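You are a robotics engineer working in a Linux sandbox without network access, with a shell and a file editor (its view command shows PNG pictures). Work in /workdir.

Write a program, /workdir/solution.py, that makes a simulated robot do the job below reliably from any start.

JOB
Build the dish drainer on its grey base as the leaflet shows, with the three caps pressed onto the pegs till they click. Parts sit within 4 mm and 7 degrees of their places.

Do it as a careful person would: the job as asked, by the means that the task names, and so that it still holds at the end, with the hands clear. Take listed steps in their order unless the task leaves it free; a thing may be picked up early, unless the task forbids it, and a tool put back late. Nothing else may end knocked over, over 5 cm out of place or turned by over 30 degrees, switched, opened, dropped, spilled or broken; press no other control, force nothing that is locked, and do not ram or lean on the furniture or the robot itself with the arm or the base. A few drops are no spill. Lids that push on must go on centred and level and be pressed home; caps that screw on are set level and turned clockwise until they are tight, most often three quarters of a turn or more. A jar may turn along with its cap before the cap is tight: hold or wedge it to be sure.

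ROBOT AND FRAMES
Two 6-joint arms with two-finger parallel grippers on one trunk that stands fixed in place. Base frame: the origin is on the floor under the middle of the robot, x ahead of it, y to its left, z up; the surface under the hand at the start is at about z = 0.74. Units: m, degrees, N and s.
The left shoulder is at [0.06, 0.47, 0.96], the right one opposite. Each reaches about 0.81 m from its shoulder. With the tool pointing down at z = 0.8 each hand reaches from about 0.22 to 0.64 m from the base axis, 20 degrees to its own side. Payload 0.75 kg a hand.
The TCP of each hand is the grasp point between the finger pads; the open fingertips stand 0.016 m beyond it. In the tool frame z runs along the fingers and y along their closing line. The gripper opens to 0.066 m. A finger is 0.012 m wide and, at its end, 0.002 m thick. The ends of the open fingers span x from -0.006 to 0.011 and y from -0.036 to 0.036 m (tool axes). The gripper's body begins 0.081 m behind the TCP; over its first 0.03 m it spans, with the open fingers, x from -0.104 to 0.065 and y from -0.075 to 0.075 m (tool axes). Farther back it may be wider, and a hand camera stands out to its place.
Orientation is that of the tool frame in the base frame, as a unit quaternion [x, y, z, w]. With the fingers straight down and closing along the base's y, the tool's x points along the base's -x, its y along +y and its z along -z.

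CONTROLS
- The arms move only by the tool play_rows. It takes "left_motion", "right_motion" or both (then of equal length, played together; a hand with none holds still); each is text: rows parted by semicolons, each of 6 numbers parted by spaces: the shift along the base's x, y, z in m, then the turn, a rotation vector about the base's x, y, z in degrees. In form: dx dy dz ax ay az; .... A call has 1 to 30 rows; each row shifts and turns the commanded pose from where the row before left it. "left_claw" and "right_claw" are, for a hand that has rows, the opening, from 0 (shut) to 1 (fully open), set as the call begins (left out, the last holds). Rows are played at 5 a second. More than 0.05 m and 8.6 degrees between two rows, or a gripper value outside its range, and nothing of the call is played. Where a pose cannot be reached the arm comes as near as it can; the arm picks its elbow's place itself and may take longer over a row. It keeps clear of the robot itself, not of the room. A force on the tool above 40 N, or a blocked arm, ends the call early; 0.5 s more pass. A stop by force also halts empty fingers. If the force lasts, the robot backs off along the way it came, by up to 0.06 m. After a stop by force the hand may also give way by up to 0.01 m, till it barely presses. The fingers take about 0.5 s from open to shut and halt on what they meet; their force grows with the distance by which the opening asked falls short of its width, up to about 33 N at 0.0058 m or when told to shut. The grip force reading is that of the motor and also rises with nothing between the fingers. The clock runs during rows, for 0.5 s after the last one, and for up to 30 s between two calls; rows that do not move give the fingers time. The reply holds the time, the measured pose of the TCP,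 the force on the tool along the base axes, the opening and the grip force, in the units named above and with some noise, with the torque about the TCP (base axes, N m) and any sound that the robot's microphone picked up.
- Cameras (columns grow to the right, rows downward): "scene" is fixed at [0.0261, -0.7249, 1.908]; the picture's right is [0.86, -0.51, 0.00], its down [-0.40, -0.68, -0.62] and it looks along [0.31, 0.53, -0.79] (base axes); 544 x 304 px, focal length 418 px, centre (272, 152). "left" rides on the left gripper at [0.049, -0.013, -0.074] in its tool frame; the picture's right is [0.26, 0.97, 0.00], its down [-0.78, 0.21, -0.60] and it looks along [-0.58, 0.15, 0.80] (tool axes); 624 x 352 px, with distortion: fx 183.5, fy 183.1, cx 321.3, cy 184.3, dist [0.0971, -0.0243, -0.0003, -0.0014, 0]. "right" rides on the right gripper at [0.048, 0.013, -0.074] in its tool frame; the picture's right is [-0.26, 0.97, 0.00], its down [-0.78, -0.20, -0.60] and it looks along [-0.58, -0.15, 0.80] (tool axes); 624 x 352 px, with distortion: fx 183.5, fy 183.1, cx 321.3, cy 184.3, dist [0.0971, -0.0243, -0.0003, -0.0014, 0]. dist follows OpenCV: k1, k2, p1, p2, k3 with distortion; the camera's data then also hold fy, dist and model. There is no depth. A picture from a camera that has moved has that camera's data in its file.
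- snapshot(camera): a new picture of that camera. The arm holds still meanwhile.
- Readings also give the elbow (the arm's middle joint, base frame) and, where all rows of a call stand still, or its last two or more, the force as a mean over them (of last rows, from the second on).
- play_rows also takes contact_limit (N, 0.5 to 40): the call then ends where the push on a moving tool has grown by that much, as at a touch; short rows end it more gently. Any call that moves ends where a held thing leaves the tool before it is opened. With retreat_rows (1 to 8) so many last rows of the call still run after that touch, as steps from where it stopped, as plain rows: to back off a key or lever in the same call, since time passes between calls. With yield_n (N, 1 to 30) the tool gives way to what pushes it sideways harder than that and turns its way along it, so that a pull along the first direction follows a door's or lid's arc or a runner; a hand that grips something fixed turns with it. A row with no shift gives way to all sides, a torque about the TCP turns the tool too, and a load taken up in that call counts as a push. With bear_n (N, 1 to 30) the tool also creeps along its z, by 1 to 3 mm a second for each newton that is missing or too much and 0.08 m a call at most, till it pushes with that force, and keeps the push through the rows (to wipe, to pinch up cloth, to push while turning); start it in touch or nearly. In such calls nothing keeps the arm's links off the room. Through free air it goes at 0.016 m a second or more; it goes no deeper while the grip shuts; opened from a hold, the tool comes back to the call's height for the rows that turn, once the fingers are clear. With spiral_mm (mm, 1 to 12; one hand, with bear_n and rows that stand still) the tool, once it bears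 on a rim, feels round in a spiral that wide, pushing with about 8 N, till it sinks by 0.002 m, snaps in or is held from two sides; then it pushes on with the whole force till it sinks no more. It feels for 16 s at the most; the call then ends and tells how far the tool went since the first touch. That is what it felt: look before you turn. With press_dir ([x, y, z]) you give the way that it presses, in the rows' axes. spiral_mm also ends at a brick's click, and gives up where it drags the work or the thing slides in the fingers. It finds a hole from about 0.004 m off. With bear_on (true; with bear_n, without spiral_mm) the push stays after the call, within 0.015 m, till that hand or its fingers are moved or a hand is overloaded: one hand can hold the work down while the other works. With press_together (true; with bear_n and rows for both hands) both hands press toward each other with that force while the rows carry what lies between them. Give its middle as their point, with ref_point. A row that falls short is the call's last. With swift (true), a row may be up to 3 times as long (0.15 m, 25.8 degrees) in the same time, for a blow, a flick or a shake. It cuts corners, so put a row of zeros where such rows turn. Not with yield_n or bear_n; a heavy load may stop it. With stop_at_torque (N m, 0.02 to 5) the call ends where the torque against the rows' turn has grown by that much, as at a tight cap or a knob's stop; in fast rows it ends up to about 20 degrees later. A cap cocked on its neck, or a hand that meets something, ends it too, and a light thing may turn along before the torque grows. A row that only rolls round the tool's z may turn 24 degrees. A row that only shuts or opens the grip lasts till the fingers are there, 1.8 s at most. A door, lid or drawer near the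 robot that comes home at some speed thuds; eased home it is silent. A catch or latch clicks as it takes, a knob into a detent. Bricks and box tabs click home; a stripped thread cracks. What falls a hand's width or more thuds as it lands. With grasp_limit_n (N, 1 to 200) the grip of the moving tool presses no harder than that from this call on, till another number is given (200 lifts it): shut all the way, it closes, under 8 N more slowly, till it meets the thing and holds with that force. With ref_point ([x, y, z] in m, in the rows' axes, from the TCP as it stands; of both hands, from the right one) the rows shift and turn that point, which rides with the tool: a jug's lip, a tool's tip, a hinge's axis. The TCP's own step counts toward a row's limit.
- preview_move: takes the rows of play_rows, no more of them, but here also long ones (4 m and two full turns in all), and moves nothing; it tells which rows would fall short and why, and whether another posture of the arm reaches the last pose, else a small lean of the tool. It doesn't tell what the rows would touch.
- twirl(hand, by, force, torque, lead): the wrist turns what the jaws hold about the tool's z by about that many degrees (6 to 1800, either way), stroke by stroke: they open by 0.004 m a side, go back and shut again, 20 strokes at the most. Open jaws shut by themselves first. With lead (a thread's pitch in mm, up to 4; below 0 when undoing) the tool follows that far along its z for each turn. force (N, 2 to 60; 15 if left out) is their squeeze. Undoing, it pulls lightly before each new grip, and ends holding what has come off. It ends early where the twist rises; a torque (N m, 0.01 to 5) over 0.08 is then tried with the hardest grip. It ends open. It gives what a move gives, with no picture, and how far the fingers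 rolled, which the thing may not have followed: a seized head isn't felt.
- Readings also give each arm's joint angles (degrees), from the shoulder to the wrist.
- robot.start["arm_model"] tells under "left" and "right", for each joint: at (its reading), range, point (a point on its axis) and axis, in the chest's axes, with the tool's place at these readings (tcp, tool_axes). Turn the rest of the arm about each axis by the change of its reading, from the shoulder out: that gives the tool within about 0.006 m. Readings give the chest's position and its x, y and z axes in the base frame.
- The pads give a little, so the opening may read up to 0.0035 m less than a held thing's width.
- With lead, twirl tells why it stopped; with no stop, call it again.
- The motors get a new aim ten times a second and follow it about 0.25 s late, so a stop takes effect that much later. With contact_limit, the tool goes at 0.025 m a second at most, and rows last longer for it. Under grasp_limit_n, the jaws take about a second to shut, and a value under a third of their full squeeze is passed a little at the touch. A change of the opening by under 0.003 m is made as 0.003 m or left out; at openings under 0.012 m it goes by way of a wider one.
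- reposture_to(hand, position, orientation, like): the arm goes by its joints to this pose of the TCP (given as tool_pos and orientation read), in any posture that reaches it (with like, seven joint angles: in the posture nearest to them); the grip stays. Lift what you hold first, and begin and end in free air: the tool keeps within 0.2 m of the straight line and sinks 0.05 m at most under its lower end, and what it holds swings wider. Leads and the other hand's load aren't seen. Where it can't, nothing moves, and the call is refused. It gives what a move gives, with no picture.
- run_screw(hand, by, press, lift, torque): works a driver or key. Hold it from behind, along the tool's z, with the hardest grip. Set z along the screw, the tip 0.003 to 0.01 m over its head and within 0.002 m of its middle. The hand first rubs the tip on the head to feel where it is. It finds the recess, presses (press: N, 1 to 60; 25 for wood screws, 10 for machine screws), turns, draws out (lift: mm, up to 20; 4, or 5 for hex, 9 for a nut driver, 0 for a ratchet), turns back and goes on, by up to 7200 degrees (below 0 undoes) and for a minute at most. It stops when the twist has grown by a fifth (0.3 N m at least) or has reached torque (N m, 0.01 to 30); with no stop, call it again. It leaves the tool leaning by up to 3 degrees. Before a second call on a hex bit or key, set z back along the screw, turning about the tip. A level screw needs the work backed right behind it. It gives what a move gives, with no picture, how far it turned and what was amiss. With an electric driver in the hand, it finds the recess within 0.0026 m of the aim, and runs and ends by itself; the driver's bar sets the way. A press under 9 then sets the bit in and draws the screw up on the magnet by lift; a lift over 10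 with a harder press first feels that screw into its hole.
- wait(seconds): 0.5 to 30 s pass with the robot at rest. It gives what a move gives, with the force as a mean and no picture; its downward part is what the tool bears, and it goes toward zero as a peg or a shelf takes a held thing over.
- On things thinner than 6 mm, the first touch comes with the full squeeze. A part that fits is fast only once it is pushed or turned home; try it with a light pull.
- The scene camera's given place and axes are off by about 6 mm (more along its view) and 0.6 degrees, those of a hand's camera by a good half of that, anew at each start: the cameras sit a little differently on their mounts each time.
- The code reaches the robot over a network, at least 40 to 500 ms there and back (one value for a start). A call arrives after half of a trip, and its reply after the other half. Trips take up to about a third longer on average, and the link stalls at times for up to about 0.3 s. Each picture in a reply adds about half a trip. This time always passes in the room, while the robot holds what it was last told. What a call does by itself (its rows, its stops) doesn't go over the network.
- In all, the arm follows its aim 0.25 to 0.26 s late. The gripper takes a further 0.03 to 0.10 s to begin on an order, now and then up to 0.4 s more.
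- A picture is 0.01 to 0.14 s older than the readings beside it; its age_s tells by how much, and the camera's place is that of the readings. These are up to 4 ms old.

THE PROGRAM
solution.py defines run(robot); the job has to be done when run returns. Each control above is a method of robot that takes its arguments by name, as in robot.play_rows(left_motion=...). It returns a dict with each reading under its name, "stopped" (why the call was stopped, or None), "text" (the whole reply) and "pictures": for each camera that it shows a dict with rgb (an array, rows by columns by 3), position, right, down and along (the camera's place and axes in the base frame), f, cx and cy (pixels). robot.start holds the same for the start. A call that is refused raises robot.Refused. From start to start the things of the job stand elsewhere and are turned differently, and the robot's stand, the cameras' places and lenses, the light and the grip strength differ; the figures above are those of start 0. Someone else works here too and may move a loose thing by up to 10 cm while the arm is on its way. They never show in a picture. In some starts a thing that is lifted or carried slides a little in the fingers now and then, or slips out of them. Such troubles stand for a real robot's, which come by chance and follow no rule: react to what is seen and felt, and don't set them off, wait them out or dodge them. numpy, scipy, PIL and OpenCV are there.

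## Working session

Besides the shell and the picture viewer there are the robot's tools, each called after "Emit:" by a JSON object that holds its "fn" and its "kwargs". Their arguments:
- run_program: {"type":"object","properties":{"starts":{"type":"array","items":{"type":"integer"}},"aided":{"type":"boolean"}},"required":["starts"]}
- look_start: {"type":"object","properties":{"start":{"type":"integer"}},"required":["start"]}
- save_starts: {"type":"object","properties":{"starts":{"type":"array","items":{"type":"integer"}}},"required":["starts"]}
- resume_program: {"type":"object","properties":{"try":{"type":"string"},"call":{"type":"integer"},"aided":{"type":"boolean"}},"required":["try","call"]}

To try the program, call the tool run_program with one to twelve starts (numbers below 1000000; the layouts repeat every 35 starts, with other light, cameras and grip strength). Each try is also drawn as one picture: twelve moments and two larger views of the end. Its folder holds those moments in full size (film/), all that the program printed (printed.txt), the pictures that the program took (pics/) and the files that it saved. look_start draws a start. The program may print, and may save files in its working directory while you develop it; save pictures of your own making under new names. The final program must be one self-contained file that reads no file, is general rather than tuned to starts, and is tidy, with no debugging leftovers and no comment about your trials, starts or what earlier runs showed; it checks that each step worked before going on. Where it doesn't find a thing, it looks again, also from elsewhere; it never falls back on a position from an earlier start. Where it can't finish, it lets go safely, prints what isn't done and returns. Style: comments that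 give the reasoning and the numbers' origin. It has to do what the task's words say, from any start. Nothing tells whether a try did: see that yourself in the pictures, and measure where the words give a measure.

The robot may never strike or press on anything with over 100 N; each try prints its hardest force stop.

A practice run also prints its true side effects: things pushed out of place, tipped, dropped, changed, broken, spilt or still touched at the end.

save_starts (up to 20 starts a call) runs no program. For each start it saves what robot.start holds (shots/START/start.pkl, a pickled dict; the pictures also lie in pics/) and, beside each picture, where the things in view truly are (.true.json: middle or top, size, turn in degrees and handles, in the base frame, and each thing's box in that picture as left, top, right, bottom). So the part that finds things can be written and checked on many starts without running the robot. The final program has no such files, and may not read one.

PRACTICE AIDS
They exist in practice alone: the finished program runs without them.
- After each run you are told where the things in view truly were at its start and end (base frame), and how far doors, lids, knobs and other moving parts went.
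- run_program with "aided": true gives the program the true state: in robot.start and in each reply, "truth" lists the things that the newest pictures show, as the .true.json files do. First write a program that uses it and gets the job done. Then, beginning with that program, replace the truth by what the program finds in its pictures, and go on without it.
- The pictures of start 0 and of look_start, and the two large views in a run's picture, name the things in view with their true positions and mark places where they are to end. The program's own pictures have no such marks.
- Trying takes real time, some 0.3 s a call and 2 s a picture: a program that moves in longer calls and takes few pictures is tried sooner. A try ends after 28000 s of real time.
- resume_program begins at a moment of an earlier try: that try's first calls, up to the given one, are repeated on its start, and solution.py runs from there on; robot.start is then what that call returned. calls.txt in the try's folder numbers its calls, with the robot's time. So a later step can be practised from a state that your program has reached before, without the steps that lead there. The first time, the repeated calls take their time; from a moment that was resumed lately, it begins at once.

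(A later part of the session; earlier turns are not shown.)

```bash
cd /workdir; cat src/h_find.py src/i_plan.py
```

```text
# ----------------------------------------------------------------------------
# Finding things: the pictures are laid onto a level plane, where a part's
# outline from above is tried at every place and heading.
# ----------------------------------------------------------------------------
CELL = 0.003


class Plane:
    """A grid of cells between two corners."""

    def __init__(self, low, high, cell=CELL):
        self.low, self.cell = np.array(low[:2], float), cell
        self.size = tuple(np.ceil((np.array(high[:2]) - self.low) / cell).astype(int))
        self.xy = self.low + cell * np.stack(np.indices(self.size), -1)

    def lay(self, world, pictures, z, image, hidden=None):
        """The mean of image(picture) at the height z, and whether each cell was seen. Near and steep views count most."""
        points = np.c_[self.xy.reshape(-1, 2), np.full(np.prod(self.size), z)].astype(np.float32)
        total, weights = np.zeros((2, *self.size), np.float32)
        for picture in pictures:
            world.pose_hands(picture)
            C = picture.hand.camera.world()
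            X = apply(inv(C), points)
            uv, inside = picture.project(X)
            uv = uv.reshape(*self.size, 2).astype(np.float32)
            seen = inside.reshape(self.size) & (cv2.remap(picture.free.astype(np.uint8), uv, None, cv2.INTER_NEAREST) > 0)
            if hidden is not None:
                seen &= cv2.remap(hidden[picture], uv / 2, None, cv2.INTER_NEAREST) > X[:, 2].reshape(self.size) - 0.01
            weight = seen * (0.3 * (C[2, 3] - z) / (X * X).sum(1)).reshape(self.size) ** 2
            total += weight * cv2.remap(image(picture), uv, None, cv2.INTER_LINEAR)
            weights += weight
        world.pose_hands()
        return total / (weights + 1e-9), np.minimum(weights / 0.02, 1)

    def at(self, values, points):
        """The values of the cells under these points; 0 outside."""
        cell = np.rint((np.asarray(points)[..., :2] - self.low) / self.cell).astype(int)
        inside = ((cell >= 0) & (cell < self.size)).all(-1)
        return values[tuple(np.moveaxis(np.clip(cell, 0, np.subtract(self.size, 1)), -1, 0))] * inside


def align(world, pictures, plane):
    """A first fit of the arms' errors that needs no model: laid onto the table, all pictures have to show the same
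    patches of pine, of grey and of things at all. They start up to 5 cm apart, so the patches are blurred at first."""
    saved, x, eye = world.save(), np.zeros(len(world.P)), np.eye(len(world.P))
    columns = np.flatnonzero(np.diag(world.P))
    for blur in np.geomspace(0.03, 0.007, 8):
        H, g = np.zeros_like(eye), np.zeros(len(eye))
        for height, image in ((0.014, lambda p: p.like[PINE]), (0.012, lambda p: p.like[GREY]), (0.008, lambda p: 1 - p.bare)):
            z = TABLE_Z + height
            value, seen = np.moveaxis([plane.lay(world, [picture], z, image) for picture in pictures], 1, 0)
            value, seen = (ndimage.gaussian_filter(a, blur / plane.cell, axes=(1, 2)) for a in (value * seen, seen))
            value, weight = value / (seen + 1e-6), seen ** 4 + 1e-9
            mean = np.average(value, 0, weight)
            slope = np.stack([np.average(d, 0, weight) for d in np.gradient(value, plane.cell, axis=(1, 2))], -1)
            used = (np.linalg.norm(slope, axis=-1) > 0.06 / blur) & (np.sort(weight, 0)[-2] > 0.01)
            X, slope, e = np.c_[plane.xy[used], np.full(used.sum(), z)], slope[used], (value - mean)[:, used]
            J = np.zeros((len(pictures), len(X), len(eye)))
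            for rows, picture in zip(J, pictures):
                world.pose_hands(picture)
                ray, T = X - picture.hand.camera.place(), picture.hand.tool.T
                way = np.c_[slope, -(slope * ray[:, :2]).sum(1) / ray[:, 2]] @ T[:3, :3]
                for node, M in picture.hand.sensitivity(picture.angles[picture.hand.name]).items():
                    rows[:, world.block(node)] = np.c_[way, np.cross(apply(inv(T), X), way)] @ M
            # Cells within some four blurs of each other count as one, which is sure to a quarter of a full step.
            weight = weight[:, used] / (1 + (e / 0.15) ** 2) * (plane.cell / (4 * blur) / 0.25) ** 2
            J = J[..., columns]
            J = (J - (J * weight[..., None]).sum(0) / weight.sum(0)[:, None]).reshape(-1, len(columns))
            H[np.ix_(columns, columns)] += J.T @ (J * weight.reshape(-1, 1))
            g[columns] += J.T @ (weight * e).ravel()
        x = np.linalg.solve(eye + world.P @ H, world.P @ (g + H @ x))
        world.shift_from(saved, x)
    world.P = np.linalg.solve(eye + world.P @ H / 4, world.P)
    world.pose_hands()


def outline_from_above(shape, rest):
    """A part lying in the pose 'rest': its own colour's cells round their middle, and that middle."""
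    half = int(np.linalg.norm(shape.high - shape.low) / CELL) + 8
    xy = CELL * (np.stack(np.indices((2 * half + 1,) * 2), -1).reshape(-1, 2) - half)
    hits = []
    for z in (50.0, -50.0):     # from so far off the rays are as good as parallel
        depth, material = shape.cast(apply(inv(rest), z * UP), np.c_[xy, np.full(len(xy), -z)] @ rest[:3, :3])
        hits.append(z * (1 - depth[material == shape.material]))
        cells = (material == shape.material).reshape(2 * half + 1, -1)
    middle = np.rint(np.argwhere(cells).mean(0)).astype(int)
    size = int(np.linalg.norm(np.argwhere(cells) - middle, axis=1).max()) + 7
    cells = np.pad(cells, size)[middle[0]:middle[0] + 2 * size + 1, middle[1]:middle[1] + 2 * size + 1]
    return cells, np.r_[(middle - half) * CELL, (hits[0].mean() + hits[1].mean()) / 2]


def find(world, pictures, kind, plane, rest=shift(0, 0, TABLE_Z), known=None, allowed=1.0, count=4):
    """The best poses of a part that lies like 'rest', with their scores: 1.5 where its colour fills the
    outline and no more, 0.5 in a wide patch of that colour. What known bodies explain counts for nothing."""
    shape = SHAPES[kind]
    cells, middle = outline_from_above(shape, rest)
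    outside = ndimage.distance_transform_edt(~cells)
    ring = (outside > 1.5) & (outside < 5.5)
    template = (cells / cells.sum() - 0.5 * ring / ring.sum()).astype(np.float32)
    hidden = {}
    for picture in pictures:
        depth, material, _ = (a.reshape(-1, (picture.width + 1) // 2) for a in world.render(picture, known))
        hidden[picture] = np.where(ndimage.binary_dilation(np.isin(material, (shape.material, GLOSS))), 0, np.minimum(depth, 9)).astype(np.float32)
    like, seen = plane.lay(world, pictures, middle[2], lambda p: p.like[shape.material], hidden)
    evidence = ((2 * soft(like, 0.1, 0.6) - 1) * seen).astype(np.float32)
    radius = len(cells) // 2
    turns = 1 if ring.sum() and np.ptp(np.linalg.norm(np.argwhere(ring) - radius, axis=1)) < 5.5 else int(1.2 * radius)
    best, best_yaw = np.full(plane.size, -9.0), np.zeros(plane.size)
    for yaw in np.arange(turns) * np.pi / turns:
        turned = cv2.warpAffine(template, cv2.getRotationMatrix2D((radius, radius), yaw / DEG, 1), template.shape)
        score = cv2.filter2D(evidence, -1, turned, borderType=cv2.BORDER_CONSTANT)
        best_yaw[score > best], best = yaw, np.maximum(best, score)
    best = np.where(allowed, best, -9)
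    peaks = np.argwhere(best == ndimage.maximum_filter(best, 7))
    peaks = peaks[np.argsort(-best[tuple(peaks.T)])[:count]]
    return [(best[i, j], flat(*plane.xy[i, j], best_yaw[i, j]) @ shift(*-middle[:2]) @ rest) for i, j in peaks]


def best_views(world, pictures, body, count):
    """The pictures that show most of the body."""
    shown = []
    for picture in pictures:
        world.pose_hands(picture)
        C = picture.hand.camera.world()
        X = apply(inv(C) @ body.world(), body.shape.P)
        uv, inside = picture.project(X)
        inside[inside] = picture.free[tuple(uv[inside, ::-1].astype(int).T)]
        shown.append(inside.mean() * (C[2, 3] - TABLE_Z) / (X * X).sum(1).mean())
    world.pose_hands()
    return [pictures[i] for i in np.argsort(shown)[::-1][:count] if shown[i] > 0.3 * max(shown)]


def colour_share(world, pictures, body):
    """Which share of what should show of the body has its colour; each picture that shows it has one vote."""
    seen = [world.support(picture)[body] for picture in pictures]
    shares = [share for pixels, share in seen if pixels >= 12]
    return np.mean(shares) if shares else 0.0


def hole_contrast(world, pictures, shape, T):
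    """How much darker than the wood beside them the pictures are where a rail at T would have its holes."""
    contrasts = []
    for picture in pictures:
        world.pose_hands(picture)
        for hole in shape.holes:
            points = hole + np.array([(0, 0, 0), (-0.012, 0, 0), (0.012, 0, 0)])
            uv, inside = picture.project(apply(inv(picture.hand.camera.world()) @ T, points))
            if inside.all() and picture.free[tuple(uv[:, ::-1].astype(int).T)].all():
                light = ndimage.map_coordinates(picture.light, uv[:, ::-1].T, order=1)
                contrasts.append(np.clip(light[1:].min() - light[0], -0.1, 0.3))
    world.pose_hands()
    return np.sum(contrasts) / (len(contrasts) + 1)


# ----------------------------------------------------------------------------
# Planning: which hand takes a part how. Costs are squares of how far a hold
# is from an easy one, each in the measure at which it begins to matter.
# ----------------------------------------------------------------------------
class Kind:
    """How a sort of part is handled. 'turns' is in how many headings it looks alike, 'entry' how deep it goes
    into its seat, and 'care' how much more than a pick its seating needs an arm that is not stretched."""

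    def __init__(self, name, width, turns, entry, care, span, grasps):
        self.name, self.shape, self.width, self.entry, self.care = name, SHAPES[name], width * MM, entry * MM, care
        self.feet = np.array([(-span / 2, 0, 0), (span / 2, 0, 0)]) * MM
        self.turns = np.array([flat(0, 0, 2 * np.pi * i / turns) for i in range(turns)])
        self.grasps, self.cost = (np.array(column) for column in zip(*grasps))


def bar_grasps(offsets, yaws=(0,)):
    """Across the bar with the tips 4 mm over its underside. Far off its middle its weight would turn it."""
    return [(flat(0, 0, yaw * DEG) @ pose(pointing(0, tilt), (x * MM, 0, 0.0228)), (x / 42) ** 2 + (tilt < 5) * 0.4)
            for yaw in yaws for x in offsets for tilt in (-15, 0, 12, 22, 31, 39)]


KINDS = {kind.name: kind for kind in (
    Kind("bearer", 20, 2, 9, 1, 190, bar_grasps((-55, -40, -20, 0, 20, 40))),
    Kind("hoop rail", 22, 2, 15, 1, 240, bar_grasps((-65, -45, -25, 0, 25, 45))),
    Kind("peg rail", 22, 1, 15, 1, 240, bar_grasps((-65, -45, -25, 0, 25, 45), (0, 180))),
    # The sleeve is round, so the hand may roll about it. The camera needs some tilt to see the near foot.
    Kind("hoop", 13, 2, 17, 2, 76, [(pose(pointing(0, tilt, roll), (0, 0, 0.0925)), ((tilt - 15) / 25) ** 2)
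                                for tilt in (-12, 0, 12, 22, 32) for roll in range(-36, 37, 9)]),
    # A low grip leaves the foot less lever against the pads; from a steep one the foot is hidden.
    Kind("peg", 14, 24, 17, 2, 0, [(pose(pointing(0, tilt), (0, 0, z * MM)), ((tilt - 28) / 15) ** 2 + (z - 66) / 50)
                                for tilt in (12, 20, 28, 35, 42) for z in (66, 86)]),
    # A cap is lower than the fingertips are long, so it is taken by their last 13 mm.
    Kind("cap", 18, 24, 12, 1, 0, [(pose(pointing(0, tilt), (0, 0, 0.0085)) @ shift(-0.0034, 0, -0.011), ((tilt - 18) / 25) ** 2)
                                for tilt in (0, 11, 20, 28, 36)]),
    Kind("cup", 54, 24, 15, 1, 0, [(pose(pointing(0, tilt), (0, 0, 0.076)), ((tilt - 12) / 30) ** 2) for tilt in (0, 12, 22, 31, 39)]))}

# The leaflet's steps in their order, with the seats in the tray's frame: bearers on its floor, rails 15 mm deep
# in their notches, hoops and pegs down in their holes, caps 12 mm over the pegs' tips, the cup on its pin.
STEPS = (("bearer", [flat(x, 0, 90 * DEG, 0.006) for x in (-0.12, 0.12)]),
         ("hoop rail", [shift(0, y, 0.017) for y in (-0.076, 0)]),
         ("peg rail", [shift(0, 0.076, 0.017)]),
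         ("hoop", [flat(0.048 * i, -0.038, 90 * DEG, 0.028) for i in range(-2, 3)]),
         ("peg", [shift(x, 0.076, 0.028) for x in (-0.096, -0.036, 0.024)]),
         ("cap", [shift(x, 0.076, 0.126) for x in (-0.096, -0.036, 0.024)]),
         ("cup", [shift(0.108, 0.076, 0.045)]))


def beyond(value, limit, measure):
    return (np.maximum(value - limit, 0) / measure) ** 2


def strain(hand, T, care=1.0, lenient=False):
    """The cost of tool poses; infinite out of reach, near a joint's end or near the straight wrist."""
    _, _, _, roll, bend, spin = np.moveaxis(inverse(hand, T), -1, 0) / DEG
    wrist = wrist_of(hand, T)
    reach = np.maximum(np.linalg.norm(wrist, axis=-1), np.linalg.norm(wrist + 0.025 * UP, axis=-1))
    lean = np.arccos(np.clip(-T[..., 2, 2], -1, 1)) / DEG
    cost = (care * beyond(reach, 0.5, 0.045) + beyond(-reach, -0.3, 0.07) + beyond(-bend, -45, 15) + (roll / 50) ** 2
            + beyond(np.abs(spin), 90, 40) + (lean / 32) ** 2)
    possible = ((reach < REACH + 0.004 + 0.008 * lenient) & (reach > 0.17) & (bend > 18 - 5 * lenient) & (bend < 118 + 4 * lenient)
                & (np.abs(roll) < 80 + 6 * lenient) & (np.abs(spin) < 155 + 10 * lenient))
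    return np.where(possible, cost, np.inf)


class Obstacles:
    """Bodies, given as shapes with their poses, together with the table and the robot's own stand."""

    def __init__(self, bodies):
        self.bodies = [(shape, T) for shape, T in bodies]
        self.balls = np.vstack([np.c_[apply(T, shape.bulk[:, :3]), shape.bulk[:, 3]] for shape, T in self.bodies] or np.zeros((1, 4)))

    def clearance(self, poses, gap, load=None):
        """How near the hand comes to anything in these poses. 'load' is the hull of what it carries."""
        hulls = fingers(round(gap / MM)) + PALM + ([] if load is None else [load])
        planes, firsts = np.vstack([h.planes for h in hulls]), np.cumsum([0] + [len(h.planes) for h in hulls[:-1]])
        least, poses = 0.05, np.array(poses)
        for T in poses:
            balls = self.balls[np.linalg.norm(self.balls[:, :3] - T[:3, 3] + 0.06 * T[:3, 2], axis=1) < 0.22]
            if len(balls):
                outside = np.maximum.reduceat(apply(inv(T), balls[:, :3]) @ planes[:, :3].T + planes[:, 3], firsts, axis=1)
                least = min(least, (outside.min(1) - balls[:, 3]).min())
        # Corners against faces. Heights are known better than places, hence the 4 mm to their credit.
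        corners = np.vstack([apply(T, np.vstack([h.corners for h in hulls])) for T in poses])
        least = min(least, corners[:, 2].min() - TABLE_Z + 0.004)
        for shape, T in self.bodies:
            local = apply(inv(T), corners[corners[:, 2] < T[2, 3] + 0.06])
            for low, high, _ in shape.boxes if len(local) else ():
                least = min(least, np.maximum(low - local, local - high).max(1).min() + 0.004)
        # The stand reaches to x = 0.17 under z = 0.85, and each arm's foot is about 0.1 m in radius.
        feet = np.hypot(corners[:, 0] - SHOULDER["left"][0], np.abs(corners[:, 1]) - SHOULDER["left"][1])
        return min(least, np.maximum(corners[:, 0] - 0.16, corners[:, 2] - 0.85).min(), feet.min() - 0.11)


def pull_in(hand, T):
    """T, drawn level toward the shoulder as far as it is out of reach."""
    w = wrist_of(hand, T)
    over = np.hypot(*w[:2]) - np.sqrt(max((REACH + 0.004) ** 2 - w[2] ** 2, 0.01))
    return shift(*-unit(w[:2]) * max(over, 0)) @ T


def backed_off(hand, T, way):
    """The empty hand leaves a hold along its fingers for 25 mm, then upward."""
    return pull_in(hand, shift(0, 0, max(way - 0.025, 0)) @ T @ shift(0, 0, -min(way, 0.025)))


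def load_hull(shape, in_tool):
    box = np.array(list(itertools.product(*zip(np.maximum(shape.low, (-1, -1, 0)), np.minimum(shape.high, (1, 1, 0.11))))))
    return Hull(apply(in_tool, box) / MM)


class Site:
    """A pose of a part, and the cost of holding it there by hand, turn and grasp. Room is checked on demand."""

    def __init__(self, kind, X, obstacles=None, care=1.0, extra=0.0, grasps=None, margin=0.0015):
        self.kind, self.X, self.obstacles, self.margin = kind, X, obstacles, margin
        self.grasps = kind.grasps if grasps is None else grasps
        self.holds = X @ kind.turns[:, None] @ self.grasps
        self.cost = np.array([strain(hand, self.holds, care, margin < 0) for hand in HANDS]) + extra
        self.checked = np.isinf(self.cost)

    def check(self, h, turn, grasp):
        if self.checked[h, turn, grasp]:
            return True
        hand, T, kind = HANDS[h], self.holds[turn, grasp], self.kind
        room = self.obstacles.clearance([backed_off(hand, T, way) for way in (0, 0.012, 0.025, 0.05, 0.09)], kind.width + 0.008)
        if room > self.margin:
            lifted = [pull_in(hand, shift(0, 0, up) @ T) for up in (0.012, 0.03, 0.055, 0.085, 0.12)]
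            room = min(room, self.obstacles.clearance(lifted, kind.width))
        if room > self.margin and np.linalg.norm(lifted[-1][:2, 3] - T[:2, 3]) > 0.003:
            room = min(room, self.obstacles.clearance(lifted[1:], kind.width, load_hull(kind.shape, inv(self.grasps[grasp]))) + 0.002)
        self.cost[h, turn, grasp] += beyond(-room, -0.008, 0.003) if room > self.margin else np.inf
        self.checked[h, turn, grasp] = True
        return False

    def best_turn(self, h):
        """For the first grasp; None if there is no room or reach in any."""
        while not self.check(h, self.cost[h, :, 0].argmin(), 0):
            pass
        return self.kind.turns[self.cost[h, :, 0].argmin()] if np.isfinite(self.cost[h].min()) else None


def rough_costs(start, end):
    return start.cost.min(1) + end.cost.min(1) + start.kind.cost


def best_carry(start, end, limit=np.inf):
    """The cheapest way to carry a part between two sites: (cost, hand, grasp in the part's frame), or None."""
    while True:
        total = rough_costs(start, end)
        h, grasp = np.unravel_index(total.argmin(), total.shape)
        if total[h, grasp] >= limit:
            return None
        turns = [site.cost[h, :, grasp].argmin() for site in (start, end)]
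        if all(site.check(h, turn, grasp) for site, turn in zip((start, end), turns)):
            return total[h, grasp], HANDS[h], start.kind.turns[turns[0]] @ start.grasps[grasp]
```

```bash
cd /workdir; cat src/j_scene.py src/k_moves.py dev/harness.py
```

```text
# ----------------------------------------------------------------------------
# The things of this job, and how they are told in a set of pictures
# ----------------------------------------------------------------------------
AREA = Plane((0.1, -0.85), (0.92, 0.9))     # all that the arms reach, with room for a bar's far end

# Where hoops and pegs stand in their holder; a hoop's holes are narrow, a peg can lean by 3 degrees.
HOLDER_SLOTS = {"hoop": [flat(0.044 * i, 0.028, 90 * DEG, 0.005) for i in range(-2, 3)],
                "peg": [shift(0.066 * i, -0.065, 0.005) for i in range(-1, 2)]}
IN_HOLE = {"hoop": sigma(0.4, 0.4, 0.3, 1.5, 0.2, 0.4), "peg": sigma(0.4, 0.4, 0.3, 1.5, 1.5, 0)}


STANDS_ON = {"hoop rail": "bearer", "peg rail": "bearer", "hoop": "hoop rail", "peg": "peg rail", "cap": "peg", "cup": "peg rail"}


class Spot:
    """A place for a part: its pose under a parent, how deep it goes in there, and the part that is in it."""

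    def __init__(self, kind, T, parent=None, entry=0.0):
        self.kind, self.T, self.parent, self.entry = kind, T, parent, entry
        self.supports, self.body, self.failures = [], None, 0

    def goal(self):
        """A seat follows the parts under it, which have some play in their own seats."""
        if not self.supports or any(seat.body is None for seat in self.supports):
            return self.T if self.parent is None else self.parent.world() @ self.T
        poses = [seat.body.world() @ inv(seat.T) @ self.T for seat in self.supports]
        if len(poses) == 1:
            return poses[0]
        a, b = (apply(T, (apply(inv(self.T), seat.T[:3, 3])[0], 0, 0)) for T, seat in zip(poses, self.supports))
        return flat(*(a + b)[:2] / 2, np.arctan2(*(b - a)[1::-1]), (self.parent.world() @ self.T)[2, 3])


class Scene(World):
    def __init__(self):
        super().__init__()
        counts = {"tray": 1, "holder": 1, **{kind: len(seats) for kind, seats in STEPS}}
        self.parts = {kind: [self.add(Node(kind, np.eye(4), None, kind), np.zeros(6)) for _ in range(n)]
                      for kind, n in counts.items()}
        self.tray, self.holder = self.parts["tray"][0], self.parts["holder"][0]
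        self.rails = self.parts["hoop rail"] + self.parts["peg rail"]
        self.edge, self.table = 0.0, None
        self.seats = {}
        for kind, poses in STEPS:
            self.seats[kind] = [Spot(KINDS[kind], T, self.tray, KINDS[kind].entry) for T in poses]
            for i, seat in enumerate(self.seats[kind]):
                below = self.seats.get(STANDS_ON.get(kind), [])
                seat.supports = below[i:i + 1] if kind == "cap" else below
        self.slots = {kind: [Spot(KINDS[kind], T, self.holder, 0.019) for T in poses] for kind, poses in HOLDER_SLOTS.items()}
        for kind, slots in self.slots.items():
            for slot, body in zip(slots, self.parts[kind]):
                slot.body, body.T, body.parent = body, slot.T, self.holder

    def missing(self):
        return [body for bodies in self.parts.values() for body in bodies if body not in self.bodies]

    def spots(self, kind):
        """The seats and slots for this sort of part, as far as what carries them is there."""
        return [spot for spot in self.seats.get(kind, []) + self.slots.get(kind, []) if all(seat.body for seat in spot.supports)]

    def spot_of(self, body):
        return next((spot for spot in self.seats.get(body.kind, []) + self.slots.get(body.kind, []) if spot.body is body), None)

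    def vacate(self, body):
        if spot := self.spot_of(body):
            spot.body = None

    def lose(self, body):
        """The body is not where it was thought; that place is kept as where to look first."""
        self.forget(body)
        self.vacate(body)
        body.T, body.parent, body.doubts = body.world(), None, 0

    def settle(self, body):
        """Tells from a part's pose whether it is home in a seat or slot, stands on the table or lies astray."""
        X, feet = body.world(), KINDS[body.kind].feet
        self.vacate(body)
        lean = np.cross(X[:3, 2], UP)
        upright = pose(rot(lean) @ X[:3, :3], X[:3, 3])
        for spot in self.spots(body.kind):
            off = apply(X, feet) - apply(spot.goal(), feet @ spot.kind.turns[:, :3, :3])
            # The task allows 4 mm and 7 degrees; what is seen may be off by a third of that.
            if spot.body is None and np.linalg.norm(off, axis=2).max(1).min() < 0.0028 and X[2, 2] > np.cos(5 * DEG):
                T = shift(0, 0, spot.goal()[2, 3] - X[2, 3]) @ (X if body.kind in IN_HOLE else upright)
                spot.body = body
                return self.put(body, inv(spot.parent.world()) @ T, IN_HOLE.get(body.kind, level(0.7, 0.3)), spot.parent)
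        for floor, parent in ((TABLE_Z, None), (TABLE_Z + 0.006, self.tray)):
            if np.abs(apply(X, feet)[:, 2] - floor).max() < 0.0028 and X[2, 2] > np.cos(5 * DEG):
                T = shift(0, 0, floor - X[2, 3]) @ upright
                return self.put(body, T if parent is None else inv(parent.T) @ T, level(1, 0.5), parent)
        return self.put(body, X, sigma(1.5, 1.5, 1.5, 2, 1, 1))

    def obstacles(self, *without):
        return Obstacles((body.shape, body.world()) for body in self.bodies if body not in without)

    def prior(self, body):
        return IN_HOLE[body.kind] if body.parent is self.holder else level(6, 3)

    def find_edge(self, pictures):
        """The table's near edge runs across, somewhere before the tray: the floor turns to bare top there."""
        bare, seen = AREA.lay(self, pictures, TABLE_Z, lambda picture: picture.bare)
        x, y = AREA.xy[:, 0, 0], AREA.xy[0, :, 1]
        middle = np.abs(y - self.tray.T[1, 3]) < 0.4
        share = (bare * seen)[:, middle].sum(1) / (seen[:, middle].sum(1) + 5)
        rise = np.convolve(share, np.repeat([1, -1], 8), "same") * (x < self.tray.T[0, 3] - 0.1)
        self.edge = x[np.argmax(rise)]

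    def bound_table(self):
        """Things are put down only between those that stood there, and not behind the tray, where the leaflet leans."""
        points = np.vstack([apply(body.world(), body.shape.P) for body in self.bodies])
        self.table = np.array([(self.edge, points[:, 1].min()), (self.tray.T[0, 3] + 0.13, points[:, 1].max())])

    def riders(self, body):
        return [one for ones in self.parts.values() for one in ones if one.parent is body]

    def confirm(self, pictures, body, T, spread):
        """Tries the body near T. Returns how well its edges and its colour agree with the pictures, up to 2."""
        self.put(body, T, spread)
        for rider in self.riders(body):
            self.put(rider, rider.T, IN_HOLE.get(rider.kind, level(1, 0.5)) / 3, body)
        views, group = best_views(self, pictures, body, 3), [body] + self.riders(body)
        shown, fitting = np.array(list(self.fit(views, group, scan=True).values())).T
        fitting, colour = shown @ fitting / (shown.sum() + 1), np.mean([colour_share(self, views, one) for one in group])
        log("confirm %s %s: %.0f %.2f colour %.2f" % (body.kind, body.place().round(3), shown.sum(), fitting, colour))  #dev
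        return (fitting + colour) * (fitting > 0.3 and colour > 0.6)

    def take_best(self, pictures, body, tries, least=1.25):
        """Confirms the tries in turn till one is beyond doubt, and keeps the best."""
        before = self.save()
        best = (least, before)
        for arguments in tries:
            quality = self.confirm(pictures, body, *arguments)
            if quality > best[0]:
                best = (quality, self.save())
            self.restore(before)
            if quality > 1.65:
                break
        self.restore(best[1])
        return body in self.bodies

    def find_standing(self, pictures, body):
        on_table = AREA.xy[..., 0] > self.edge
        found = [T for score, T in find(self, pictures, body.kind, AREA, allowed=on_table) if score > 0.6]
        if not self.riders(body):
            return self.take_best(pictures, body, [(T, level(6, 3)) for T in found])
        turned = [T @ flat(0, 0, turn) for T in found[:2] for turn in np.array((0, np.pi)) + np.pi * (T[:2, 0] @ body.T[:2, 0] < 0)]
        return self.take_best(pictures, body, [(T, level(8, 4)) for T in turned])

    def find_part(self, pictures, body):
        """One that was lost over a seat may have fallen into it."""
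        seats = [spot.goal() for spot in self.spots(body.kind) if spot.body is None and spot.parent in self.bodies]
        tries = [(shift(0, 0, 0.003) @ T, sigma(3, 3, 4, 3, 3, 2)) for T in seats if np.linalg.norm(T[:2, 3] - body.T[:2, 3]) < 0.04]
        if self.take_best(pictures, body, tries, 1.55) or body.kind not in HOLDER_SLOTS and self.find_standing(pictures, body):
            return True
        return False

    def sort_rails(self, pictures, rails):
        """The rails differ by their holes alone, which also tell the peg rail's ends apart."""
        poses = [[rail.T, rail.T @ flat(0, 0, np.pi)] for rail in rails]
        views = [best_views(self, pictures, rail, 3) for rail in rails]
        contrast = np.array([[[hole_contrast(self, seen, SHAPES[rail.kind], T) for T in both] for seen, both in zip(views, poses)]
                             for rail in rails])
        log("holes", str(contrast[-2:].astype(float).round(2).tolist()))  #dev
        for i, j in zip(*linear_sum_assignment(-contrast.max(2))):
            self.put(rails[i], poses[j][contrast[i, j].argmax()], level(2, 1))
            rails[i].shape = SHAPES[rails[i].kind]

    def find_parts(self, pictures):
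        """Large things first: each makes the cameras' places surer and explains its colour away for the next."""
        if self.tray not in self.bodies and not self.find_standing(pictures, self.tray):
            return []
        if not self.edge:
            self.find_edge(pictures)
        if self.holder not in self.bodies:
            self.find_standing(pictures, self.holder)
        wanted = [body for body in self.rails + [one for kind in ("bearer", "hoop", "peg", "cup", "cap") for one in self.parts[kind]]
                  if body not in self.bodies and body.parent is None]
        rails = [body for body in wanted if body in self.rails]
        for rail in rails:
            rail.shape = SHAPES["rail"]
        for body in wanted:
            self.find_part(pictures, body)
        if rails and all(rail in self.bodies for rail in rails):
            self.sort_rails(pictures, rails)
        else:
            for rail in rails:
                self.forget(rail)
        return [body for body in wanted if body in self.bodies]


# ----------------------------------------------------------------------------
# Choosing the next move
# ----------------------------------------------------------------------------
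RELAY = 5.0     # the cost of putting a part down for the other hand or for another grasp; twice that into a hole


def footprint(shape, T):
    """Points over the part's ground plan, 15 mm apart at most."""
    axes = [np.linspace(a, b, 2 + int((b - a) / 0.015)) for a, b in zip(shape.low[:2], shape.high[:2])]
    return apply(T, [(x, y, 0) for x in axes[0] for y in axes[1]])


def distance_to(shape, T, points):
    """How far the points lie outside the part's ground plan."""
    local = apply(inv(T), points)[..., :2]
    return np.linalg.norm(np.maximum(np.maximum(shape.low[:2] - local, local - shape.high[:2]), 0), axis=-1)


def free_spots(scene, body, keep_clear=()):
    """Places on the table with room for the fingers; for a bearer also the tray's floor between the pockets."""
    kind, (low, high) = KINDS[body.kind], scene.table
    long = kind.shape.high[0] > 0.05
    grid = Plane(low, high, 0.03 if long else 0.02).xy.reshape(-1, 2)
    taken = [(other.shape, other.world()) for other in scene.bodies if other is not body and other.parent is None]
    spots = []
    for yaw in np.array((0, 30, 60, 90, 120, 150) if long else (0,)) * DEG:
        points = footprint(kind.shape, flat(0, 0, yaw)) + np.c_[grid, np.zeros(len(grid))][:, None]
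        margin = -0.03 if long else 0.012       # a bar's end may stand over the edge
        free = ((points[..., :2] > low + (margin, 0)) & (points[..., :2] < high)).all((1, 2)) & (grid[:, 0] > low[0] + 0.025)
        for shape, T in taken + list(keep_clear):
            free[free] = distance_to(shape, T, points[free]).min(1, initial=1) > 0.02
        spots += [Spot(kind, flat(x, y, yaw, TABLE_Z)) for x, y in grid[free]]
    if body.kind == "bearer" and not keep_clear:
        spots += [Spot(kind, flat(x, y, 90 * DEG, 0.006), scene.tray) for x in np.linspace(-0.07, 0.07, 8) for y in (0,)]
    return spots


def stops(scene, body):
    """Where a part can be left for a while. A cap would stay on a peg for good."""
    holes = [] if body.kind in ("cap", "cup") else [spot for spot in scene.spots(body.kind) if spot.body is None]
    return holes + ([] if body.kind in HOLDER_SLOTS else free_spots(scene, body))


def site_of(scene, body, spot=None, rough=False):
    """Where the body is, or would be in the spot. After failures there, chance picks among the better grasps."""
    kind, place = KINDS[body.kind], body if spot is None else spot
    site = Site(kind, body.world() if spot is None else spot.goal(), None if rough else scene.obstacles(body),
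                kind.care if spot is not None and spot.entry else 1.0)
    if place.failures:
        site.cost += place.failures * (1 + 3 * np.random.default_rng(place.failures).random((2, 1, site.cost.shape[2])))
    return site


def best_route(scene, bodies, seat):
    """The cheapest way of one of these parts into the seat, straight or by way of another spot.
    Returns the part and the legs, each as hand, grasp and spot."""
    kind, best = seat.kind, (np.inf, None, [])
    starts = {body: site_of(scene, body) for body in bodies}
    ends = {body: site_of(scene, body, seat) for body in bodies}
    for body in sorted(bodies, key=lambda body: rough_costs(starts[body], ends[body]).min()):
        # A part taken from another seat leaves that to be filled again.
        extra = 3 * RELAY * (scene.spot_of(body) in scene.seats[kind.name])
        carry = best_carry(starts[body], ends[body], best[0] - extra)
        if carry:
            best = (carry[0] + extra, body, [(*carry[1:], seat)])
    relays = []
    for body in bodies:
        if scene.spot_of(body) not in scene.seats[kind.name] and best[0] > RELAY + starts[body].cost.min() + ends[body].cost.min():
            for spot in [spot for spot in stops(scene, body) if spot is not seat]:
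                site, extra = site_of(scene, body, spot, rough=True), RELAY * (2 if spot.entry else 1)
                relays.append((extra + rough_costs(starts[body], site).min() + rough_costs(site, ends[body]).min(), extra, body, spot, site))
    for least, extra, body, spot, site in sorted(relays, key=lambda relay: relay[0]):
        if least >= best[0] - 0.5:
            break
        site.obstacles = starts[body].obstacles
        first = best_carry(starts[body], site, best[0] - extra - rough_costs(site, ends[body]).min())
        second = first and best_carry(site, ends[body], best[0] - extra - first[0])
        if second:
            best = (extra + first[0] + second[0], body, [(*first[1:], spot), (*second[1:], seat)])
    log("route %s %.1f" % (kind.name, best[0]))  #dev
    return best


def next_route(scene, name):
    """The hardest seat comes first, while the hand has most room and the others can serve as relays."""
    seats, parts = scene.seats[name], scene.parts[name]
    loose = [body for body in parts if scene.spot_of(body) not in seats]
    starts = [site_of(scene, body, rough=True) for body in loose]

    def hardness(seat):
        end = Site(seat.kind, seat.goal(), care=seat.kind.care)
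        return min(min(rough_costs(start, end).min() for start in starts), 50) + end.cost.min()

    order = sorted(seats, key=hardness, reverse=True)
    for i, seat in enumerate(order):
        if seat.body is None:
            easier = [other.body for other in order[i + 1:] if other.body is not None and name != "cap"]
            _, body, legs = best_route(scene, loose + easier, seat)
            if legs:
                return body, legs
    return None, []


def build_cost(scene, starts, T):
    """Roughly what the whole job costs with the tray at T."""
    total = 0.0
    for name, seats in STEPS:
        kind = KINDS[name]
        ends = [Site(kind, T @ seat, care=kind.care) for seat in seats]
        direct = np.array([[rough_costs(start, end).min() for end in ends] for start in starts[name]])
        alone = [np.array([(site.cost.min(1) + kind.cost).min() for site in sites]) for sites in (starts[name], ends)]
        relayed = alone[0][:, None] + alone[1] + RELAY * (3.5 if name in HOLDER_SLOTS else 1.8)
        cost = np.minimum(np.minimum(direct, relayed), 150)
        total += cost[linear_sum_assignment(cost)].sum()
    return total


def swept(scene, way):
    """The tray's poses along a straight way."""
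    return [(scene.tray.shape, shift(*way * s) @ scene.tray.T) for s in np.linspace(0, 1, 2 + int(np.linalg.norm(way) / 0.02))[1:]]


def in_the_way(scene, way):
    """The things that the tray would come within 12 mm of, unless it is that near them already and stays so."""
    things = []
    for body in scene.bodies:
        if body.parent is None and body is not scene.tray:
            points = footprint(body.shape, body.T)
            now = distance_to(scene.tray.shape, scene.tray.T, points).min()
            if min(distance_to(shape, T, points).min() for shape, T in swept(scene, way)) < min(now - 0.001, 0.012):
                things.append(body)
    return things


def best_tow(scene, way):
    """The tray follows straight if its rim is pulled where the way from its middle crosses it, but for
    the corners and the pockets. Returns cost, hand and grasp."""
    tray, half = scene.tray, scene.tray.shape.high[:2] - 0.0015
    ahead = way[:2] @ tray.T[:2, :2]
    point = ahead / np.abs(ahead / half).max()
    on_end = abs(point[0]) / half[0] > abs(point[1]) / half[1]
    point[int(on_end)] = np.clip(point[int(on_end)], -0.08, 0.08)
    grasps = np.array([pose(pointing(90 * on_end + yaw, tilt), (*point, 0.027)) for yaw in (0, 180) for tilt in (0, 10, 20, 30, 38)])
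    obstacles, best = scene.obstacles(tray, *in_the_way(scene, way)), (np.inf, None, None)
    for hand in HANDS:
        for G, cost in zip(grasps, sum(strain(hand, T @ grasps) for T in (tray.T, shift(*way) @ tray.T))):
            poses = [shift(*way * s) @ tray.T @ G for s in (0, 0.33, 0.67, 1)]
            if cost < best[0] and obstacles.clearance(poses + [backed_off(hand, poses[i], 0.05) for i in (0, 3)], 0.02) > 0.004:
                best = (cost, hand, G)
    return best


def plan_tray(scene):
    """Both arms are short for this table. Returns how far the tray is best pulled, and whether the drainer
    is best built in it turned round: the tray's ends are alike, but the leaflet has the peg rail at the back."""
    tray = scene.tray
    starts = {name: [site_of(scene, body, rough=True) for body in scene.parts[name]] for name in KINDS}
    room = footprint(tray.shape, tray.T)[:, 0].min() - scene.edge
    options = []
    for dx, dy in itertools.product(np.unique(np.linspace(0, max(room, 0), 5).tolist() + [room + 0.02]), np.linspace(-0.1, 0.1, 9)):
        way = np.array([-dx, dy, 0])
        things = in_the_way(scene, way)
        if scene.holder not in things:
            effort = 4 * way.any() + 30 * np.linalg.norm(way) + 8 * (dx > room + 0.001) + 2 * RELAY * len(things)
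            for turn in (0, np.pi):
                T = shift(*way) @ tray.T @ flat(0, 0, turn)
                options.append((effort + build_cost(scene, starts, T) + 20 * (T[0, 1] < -0.5), way, turn))
    best = (np.inf, np.zeros(3), 0)
    for cost, way, turn in sorted(options, key=lambda option: option[0]):
        if cost < best[0] and way.any():
            cost += best_tow(scene, way)[0] / 2
        if cost < best[0]:
            best = (cost, way, turn)
    log("tray plan %.0f" % best[0], best[1].round(3), best[2], "room %.3f" % room)  #dev
    return best[1:]


def best_aside(scene, body, way):
    """A leg that takes the body out of the tray's way, to where its seats are within reach."""
    kind, start = KINDS[body.kind], site_of(scene, body)
    ends = [Site(kind, shift(*way) @ seat.goal(), care=kind.care) for seat in scene.seats[body.kind]]
    sites = [(site_of(scene, body, spot, rough=True), spot) for spot in free_spots(scene, body, swept(scene, way))]
    onward = [min(min(rough_costs(site, end).min() for end in ends), 30) for site, _ in sites]
    best = (np.inf, None)
    for i in np.argsort([rough_costs(start, site).min() + more for (site, _), more in zip(sites, onward)]):
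        site, spot = sites[i]
        site.obstacles = start.obstacles
        carry = best_carry(start, site, best[0] - onward[i] - 0.5)
        if carry:
            best = (carry[0] + onward[i], (*carry[1:], spot))
    return best[1]


def best_stop(scene, hand, body):
    """Where a part that is still held after some trouble goes best: into a seat, else somewhere to be taken anew."""
    seats = [seat for seat in scene.seats[body.kind] if seat.body is None and seat in scene.spots(body.kind)]
    h, obstacles, best = HANDS.index(hand), scene.obstacles(body), (np.inf, None)
    options = []
    for spot in seats + [spot for spot in stops(scene, body) if spot not in seats]:
        extra = (spot not in seats) * RELAY + 2 * RELAY * spot.failures + 5 * np.linalg.norm(spot.goal()[:3, 3] - body.place())
        options.append((Site(spot.kind, spot.goal(), obstacles, spot.kind.care, extra, inv(body.T)[None]), spot))
    for site, spot in sorted(options, key=lambda option: option[0].cost[h].min()):
        if site.cost[h].min() < best[0] and site.best_turn(h) is not None:
            best = min(best, (site.cost[h].min(), spot), key=lambda option: option[0])
    return best[1]


# ---- development harness ----
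import pickle, os, time, io, traceback
np.set_printoptions(suppress=True, linewidth=200, precision=3)
U = np.r_[[1000] * 3, [1 / DEG] * 3]
LOG, DEV = [], dict(robot=None, files=False)
def log(*a):
    r = DEV['robot']; LOG.append(('%d ' % r.n if r else '') + ' '.join(' '.join(str(v).split()) if isinstance(v, np.ndarray) else str(v) for v in a).replace('[ ', '[').replace(' ]', ']'))
    if DEV['files']: open('log.txt', 'a').write(LOG[-1] + '\n')
class Rec:
    def __init__(s, robot, n=0):
        s.r, s.start, s.Refused, s.n, s.log, s.truth, s.last = robot, robot.start, robot.Refused, n, [], [], {}
    def __getattr__(s, name):
        def call(**kw):
            r = getattr(s.r, name)(**kw); s.n += 1; s.last = r
            if r.get('truth') and name == 'snapshot': s.truth = r['truth']
            s.log.append((s.n, name, kw, {k: v for k, v in r.items() if k != 'pictures'}))
            more = [l for l in r['text'].split('\n') if not l.startswith(('left_', 'right_', 'chest', 't:')) and 'joints allow' not in l]
            if more and name != 'snapshot': log('  !!', ' | '.join(more)[:300])
            return r
        return call
def shared():
    d = {k: v for k, v in globals().items() if isinstance(v, type) and v.__module__ == Job.__module__}
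    d.update({'S' + k: v for k, v in SHAPES.items()}); d.update({'K' + k: v for k, v in KINDS.items()}); d['robot'] = DEV['robot']
    return d
def dumps(job):
    ids = {id(v): k for k, v in shared().items()}; f = io.BytesIO(); p = pickle.Pickler(f); p.persistent_id = lambda o: ids.get(id(o))
    job.scene.outlines = []; p.dump(job); return f.getvalue()
def loads(b):
    u = pickle.Unpickler(io.BytesIO(b)); u.persistent_load = shared().__getitem__; return u.load()
def upgrade(job):
    for a in job.arms.values(): a.__dict__.setdefault('whites', [])
    job.__dict__.setdefault('sweeps', 1); job.__dict__.setdefault('tray_set', True)
    for b in job.scene.index: b.__dict__.setdefault('doubts', 0)
def checkpoint(job, name):
    job.mark = name
    if DEV['files']:
        open('ck%04d.pkl' % DEV['robot'].n, 'wb').write(dumps(job)); pickle.dump(DEV['robot'].log, open('log.pkl', 'wb'))
    log('CK', name, 't', DEV['robot'].last.get('t'))
def describe(arm, T):
    q = inverse(arm.name, T) / DEG
    return 'reach %.3f lean %.0f q456 %.0f %.0f %.0f' % (np.linalg.norm(wrist_of(arm.name, T)), np.arccos(-T[2, 2]) / DEG, *q[3:])
def relative_spread(w, arm, body, spot):
    pts = [(-.038, 0, 0), (.038, 0, 0)] if body.kind == 'hoop' else [(0, 0, 0)]
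    def f(): w.pose_hands(); return (apply(body.world(), pts) - apply(spot.goal(), pts))[:, :2].ravel()
    saved, f0 = w.save(), f(); nodes = [body, arm.slack, arm.offsets, arm.base, w.tray] + [s.body for s in spot.supports if s.body]; J = np.zeros((len(f0), len(w.P)))
    for n in nodes:
        for i in range(6):
            T = n.T; n.T = n.moved(T, np.eye(6)[i] * 1e-5); J[:, w.block(n).start + i] = (f() - f0) * 1e5; n.T = T
    w.pose_hands(); return (np.sqrt(np.diag(J @ w.P @ J.T)) * 1000).round(1)
def DRAW(o, k=2):
    im = cv2.resize(o.picture.rgb.astype(np.uint8)[..., ::-1], None, fx=k, fy=k, interpolation=cv2.INTER_CUBIC)
    for uv, e, st in zip(o.uv, o.residual(), o.strength):
        cv2.circle(im, tuple(np.rint(((uv + .5) * k - .5) * 16).astype(int)), 10, (255, 0, 255) if st < .15 else (0, 255, 0) if abs(e) < .9 else (0, 0, 255), -1, cv2.LINE_AA, 4)
    return im
def note_view(job, arm, picture, saved, fits, colours, odd, needed):
    w = job.scene
    if DEV['files']: cv2.imwrite('v%04d.jpg' % getattr(picture, 'n', DEV['robot'].n), DRAW(w.outlines[0]) if w.outlines else picture.rgb[..., ::-1], [1, 85])
    after, T1 = w.save(), arm.camera.world(); w.restore(saved); T0 = arm.camera.world(); w.restore(after); needed = [b for b in needed if b in saved[0]]
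    log('   see', (untwist(inv(T0) @ T1) * U).round(1)[:3], *['%s %s %d/%.2f c%.2f' % (b.kind, ' '.join(str((untwist(inv(saved[0][b][0]) @ b.T) * U).round(1)).split()), *fits.get(b, (0, 0)), colours.get(b, (0, 0))[1]) for b in needed],
        *['ODD %s %d/%.2f c%d/%.2f' % (b.kind, *fits[b], *colours[b]) for b in odd])
TKIND = {'drainer base': 'tray', 'notched bearer': 'bearer', 'plate hoop': 'hoop', 'glass peg': 'peg', 'cutlery cup': 'cup', 'peg cap': 'cap', 'hoop holder': 'holder'}
def judge(truth):
    B = [(k, flat(*t['centre'][:2], (t['yaw'] + (90 if k in ('bearer', 'hoop') else 0)) * DEG, t['foot_top_z'][0])) for t in truth for k in [TKIND.get(t['name'], t['name'])]]
    tray = [T for k, T in B if k == 'tray']
    if not tray: return 'no truth'
    res = []
    for turn in (0, np.pi):
        out = []
        for k, T in B:
            if k in KINDS:
                e = min(((untwist(inv(tray[0] @ flat(0, 0, turn) @ S) @ T)[:3] * 1000) for S in dict(STEPS)[k]), key=np.linalg.norm); out.append((k, np.linalg.norm(e)))
        res.append(out)
    out = min(res, key=lambda o: sum(min(e, 20) for _, e in o))
    return 'JUDGE %s ' % ('ok' if max(e for _, e in out) < 3.5 else 'BAD') + ' '.join('%s%s%.1f' % (k[0], k[-1], e) for k, e in out)
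def dev_run(robot):
    t = time.process_time(); DEV['files'] = True; pickle.dump(robot.start, open('start.pkl', 'wb'))
    r = DEV['robot'] = Rec(robot); resume = robot.start.get('t', 0) > 0
    try:
        if resume:
            f = open('/workdir/dev/resume.txt').read().strip(); r.n = int(f[-8:-4]); job = loads(open('/workdir/runs/' + f, 'rb').read()); upgrade(job); job.resume()
        else: Job(r).run()
    except Exception:
        log(traceback.format_exc()); print(traceback.format_exc()[-300:])
    pickle.dump(r.log, open('log.pkl', 'wb')); r.snapshot(camera='scene')
    log(judge(r.truth), 'calls', r.n, 't', r.log[-2][3].get('t'), 'cpu %.0f' % (time.process_time() - t)); print(LOG[-1])
```

```bash
cd /workdir/runs; for s in 35 36 37 38 39 40 41 42 43 44 45 46; do echo "== $s $(tail -1 032_start$s/log.txt | cut -c1-160)"; done; grep -n -m1 -A42 "PLACE .* hoop rail" 032_start39/log.txt | cut -c1-190
```

```text
== 35 1009 JUDGE BAD br0.7 hl1.1 hl1.0 pl0.7 hp1.0 hp0.7 hp1.3 hp0.3 hp1.9 pg0.1 pg0.7 pg0.8 cp0.7 cp0.8 cp271.8 calls 1009 t None cpu 158
== 36 229 JUDGE BAD br0.9 br0.9 hl122.2 hl0.0 pl401.8 hp284.6 hp328.5 hp372.5 hp416.4 hp460.5 pg200.8 pg265.6 pg331.2 cp128.6 cp426.8 calls 229 t 328.1 cpu 45
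== 37 1760 JUDGE BAD br0.7 br0.3 hl1.4 hl1.4 pl382.5 hp227.2 hp256.4 hp289.8 hp325.7 hp362.9 pg228.4 pg293.6 pg358.9 cp392.1 cp181.3 calls 1760 t 1896.2 cpu 226
== 38 1281 JUDGE ok br0.7 br1.1 hl1.0 hl1.0 pl0.1 hp1.2 hp2.0 hp1.1 hp2.9 hp1.5 pg1.1 pg1.2 pg0.4 cp0.9 cp1.2 calls 1281 t 1426.4 cpu 140
== 39 518 JUDGE BAD br0.2 br1.8 hl364.6 hl1.4 pl390.0 hp168.5 hp203.5 hp242.0 hp280.8 hp321.7 pg207.9 pg262.5 pg320.6 cp360.1 cp297.8 calls 518 t None cpu 73
== 40 1599 JUDGE BAD br27.0 br27.2 hl220.6 hl418.5 pl330.0 hp216.4 hp244.5 hp276.7 hp311.9 hp349.1 pg210.2 pg275.1 pg340.4 cp433.6 cp224.9 calls 1599 t None cpu 170
== 41 2533 JUDGE BAD br0.1 br0.1 hl0.3 hl1.0 pl0.7 hp29.1 hp184.6 hp223.7 hp265.4 hp307.8 pg201.5 pg261.7 pg323.5 cp543.2 cp429.1 calls 2533 t 2780.4 cpu 240
== 42 916 JUDGE BAD br1.5 br0.3 hl1.0 hl0.9 pl1.5 hp0.2 hp0.4 hp0.9 hp1.5 hp1.0 pg70.1 pg10.0 pg11.1 cp218.1 cp70.1 calls 916 t 1279.2 cpu 108
== 43 173 JUDGE BAD br1.7 br1.5 hl1.0 hl227.7 pl430.5 hp216.3 hp260.1 hp303.9 hp347.8 hp391.7 pg129.7 pg194.5 pg259.9 cp110.4 cp347.4 calls 173 t 248.7 cpu 41
== 44 3036 JUDGE BAD br0.0 br1.0 hl26.0 hl281.8 pl338.5 hp198.2 hp229.8 hp264.9 hp301.8 hp340.9 pg211.0 pg274.2 pg337.8 cp207.9 calls 3036 t None cpu 272
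== 45 472 JUDGE BAD br1.4 br1.3 hl0.3 hl1.0 pl0.7 hp236.6 hp269.6 hp305.3 hp343.5 hp23.2 pg265.5 pg315.6 pg371.2 cp392.8 cp279.1 calls 472 t 569.7 cpu 75
== 46 171 JUDGE BAD br0.9 br0.3 hl1.0 hl198.0 pl416.0 hp229.1 hp270.9 hp313.1 hp355.9 hp399.0 pg125.4 pg190.5 pg256.1 cp261.2 cp312.5 calls 171 t 243.4 cpu 40
101:190 PLACE left hoop rail [0.379 -0.016 0.757] reach 0.558 lean 15 q456 -16 65 -99
102-193    see [-0.2 0.1 0.3] hoop rail [-0.1 -0. 0.1 -0.1 -0.1 -0.] 42/0.97 c1.00
103-195    see [0.1 0.1 -0.] hoop rail [-0. -0. 0. -0. -0. 0.] 36/0.97 c1.00
104-201   plunge [-0.1 -0.3 17.9] 0.3 1 [0.3 -1.2 14.6] F [-2.3 2.2 5.8] sd [0.4 0.5] 
105-204    see [0.1 -0.1 0.3] hoop rail [0. -0. -0.1 -0. -0.2 0.] 41/0.96 c1.00
106-206    see [-0. 0.1 -0.1] hoop rail [-0. -0. 0. -0. -0. 0.] 36/0.96 c1.00
107-209   plunge [-0.3 0.4 18.5] 0.7 0 [-0.2 0.1 14.3] F [-5.4 7.2 6.2] sd [0.4 0.5] 
108-212    see [0. -0.1 0.2] hoop rail [-0. 0. 0.1 -0. 0.2 0.] 42/0.96 c1.00
109-214    see [-0.1 0.2 -0.1] hoop rail [0. 0. -0. -0. -0. 0.] 36/0.96 c1.00
110-223   plunge [-0.2 -0.3 18.1] 0.5 2 [-0.8 -0.8 14.4] F [7.4 -5.8 7.2] sd [0.4 0.5] 
111-226    see [0.1 -0.2 0.2] hoop rail [0. -0. -0.1 -0. -0.2 -0.] 42/0.97 c1.00
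112-228    see [-0.1 0.2 0.] hoop rail [-0. -0. -0. -0. -0. 0.] 38/0.96 c1.00
113-237   plunge [-0.1 -0.3 17.6] 0.9 2 [-0.6 -0.2 14.1] F [-8.2 10.7 7.5] sd [0.4 0.5] 
114-240    see [0.1 -0. 0.1] hoop rail [-0. -0. 0. -0. 0. 0.] 42/0.96 c1.00
115-242    see [-0.1 0.3 -0.2] hoop rail [0. 0. -0. 0. -0. -0.] 37/0.96 c1.00
116-251   plunge [0.1 0.8 16.] 0.7 2 [1.5 -0.6 14.5] F [5.6 -5.6 6.3] sd [0.4 0.5] 
117-254    see [0.2 -0.1 0.] hoop rail [0.1 0.1 -0.1 0. -0.4 -0.] 42/0.96 c1.00
118-256    see [-0.1 0.1 0.] hoop rail [0. 0. -0. 0. -0. -0.] 36/0.95 c1.00
119-259   plunge [-0.8 -0.7 16.3] 0.7 0 [-1.9 -0.4 14.4] F [-6. 6.6 5.6] sd [0.4 0.5] 
120-262    see [0.1 -0. 0.2] hoop rail [-0. -0. 0.2 -0. 0.2 0.1] 41/0.97 c0.90
121-264    see [-0.2 0.2 -0.1] hoop rail [0. 0. -0. 0. -0. -0.] 37/0.97 c1.00
122-276   plunge [0.8 0.6 16.5] 1.5 3 [2.1 -1.4 14.7] F [0.7 0.3 4.7] sd [0.4 0.5] 
123-279    see [0.1 -0.2 -0.1] hoop rail [0. 0. 0. -0. 0.1 -0.] 42/0.96 c1.00
124-281    see [0. 0. 0.1] hoop rail [0. 0. -0. 0. -0. -0.] 36/0.96 c1.00
125-293   plunge [-0.3 1.5 18.] 0.6 3 [0.7 0.4 14.4] F [-0.4 0.8 6.] sd [0.4 0.5] 
126-296    see [-0.2 0. 0.2] hoop rail [0. 0. -0.1 0. -0. 0.] 41/0.96 c1.00
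127-298    see [0. 0.1 -0.2] hoop rail [-0. -0. 0. 0. 0. 0.] 36/0.95 c1.00
128-301   plunge [-0.4 -1.8 16.6] 0.6 0 [-0.5 -2.8 14.4] F [4.5 -2.9 9.1] sd [0.4 0.5] 
129-303 TROUBLE the hoop rail does not go in
130-303 CK trouble t 381.1
131-304 PLACE left hoop rail [0.379 -0.016 0.757] reach 0.522 lean 15 q456 -13 50 -132
132-306    see [-0.2 -0. 0.2] hoop rail [0. -0. -0.1 0. -0.2 0.] 42/0.96 c1.00
133-308    see [0.1 0.1 -0.1] hoop rail [-0. -0. -0. -0. -0. 0.] 45/0.93 c1.00
134-317   plunge [-1. 0.4 18.3] 1.2 2 [1.3 -1.1 11.] F [-8. 9.1 2.] sd [0.4 0.5] 
135-318   plunge [-1. 0.4 18.3] 1.2 2 [0.7 -0.9 5.3] F [1.3 -0.5 3.] sd [0.4 0.5] 
136-319   down [0.3 -0.8 -0.1] F [-0.5 2.6 6.4]
137-320    see [-0. 0.2 -0.1] hoop rail [0. 0. -0. 0. 0. 0.] 34/0.95 c1.00
138-320   home [-0.2 -0.2 -0.1]
139-324    see [-0.1 -0.1 0.3] hoop rail [0.3 0.8 -1. -0.1 -0.2 0.1] 39/1.00 c1.00
140-324   END [0.3 0.8 -1. -0.1 -0.2 0.1]
141-324 CK hoop rail t None
142-324 route hoop rail 17.2
143-324 PICK left hoop rail [0.411 0.252 0.74] reach 0.303 lean 22 q456 55 19 -98
```

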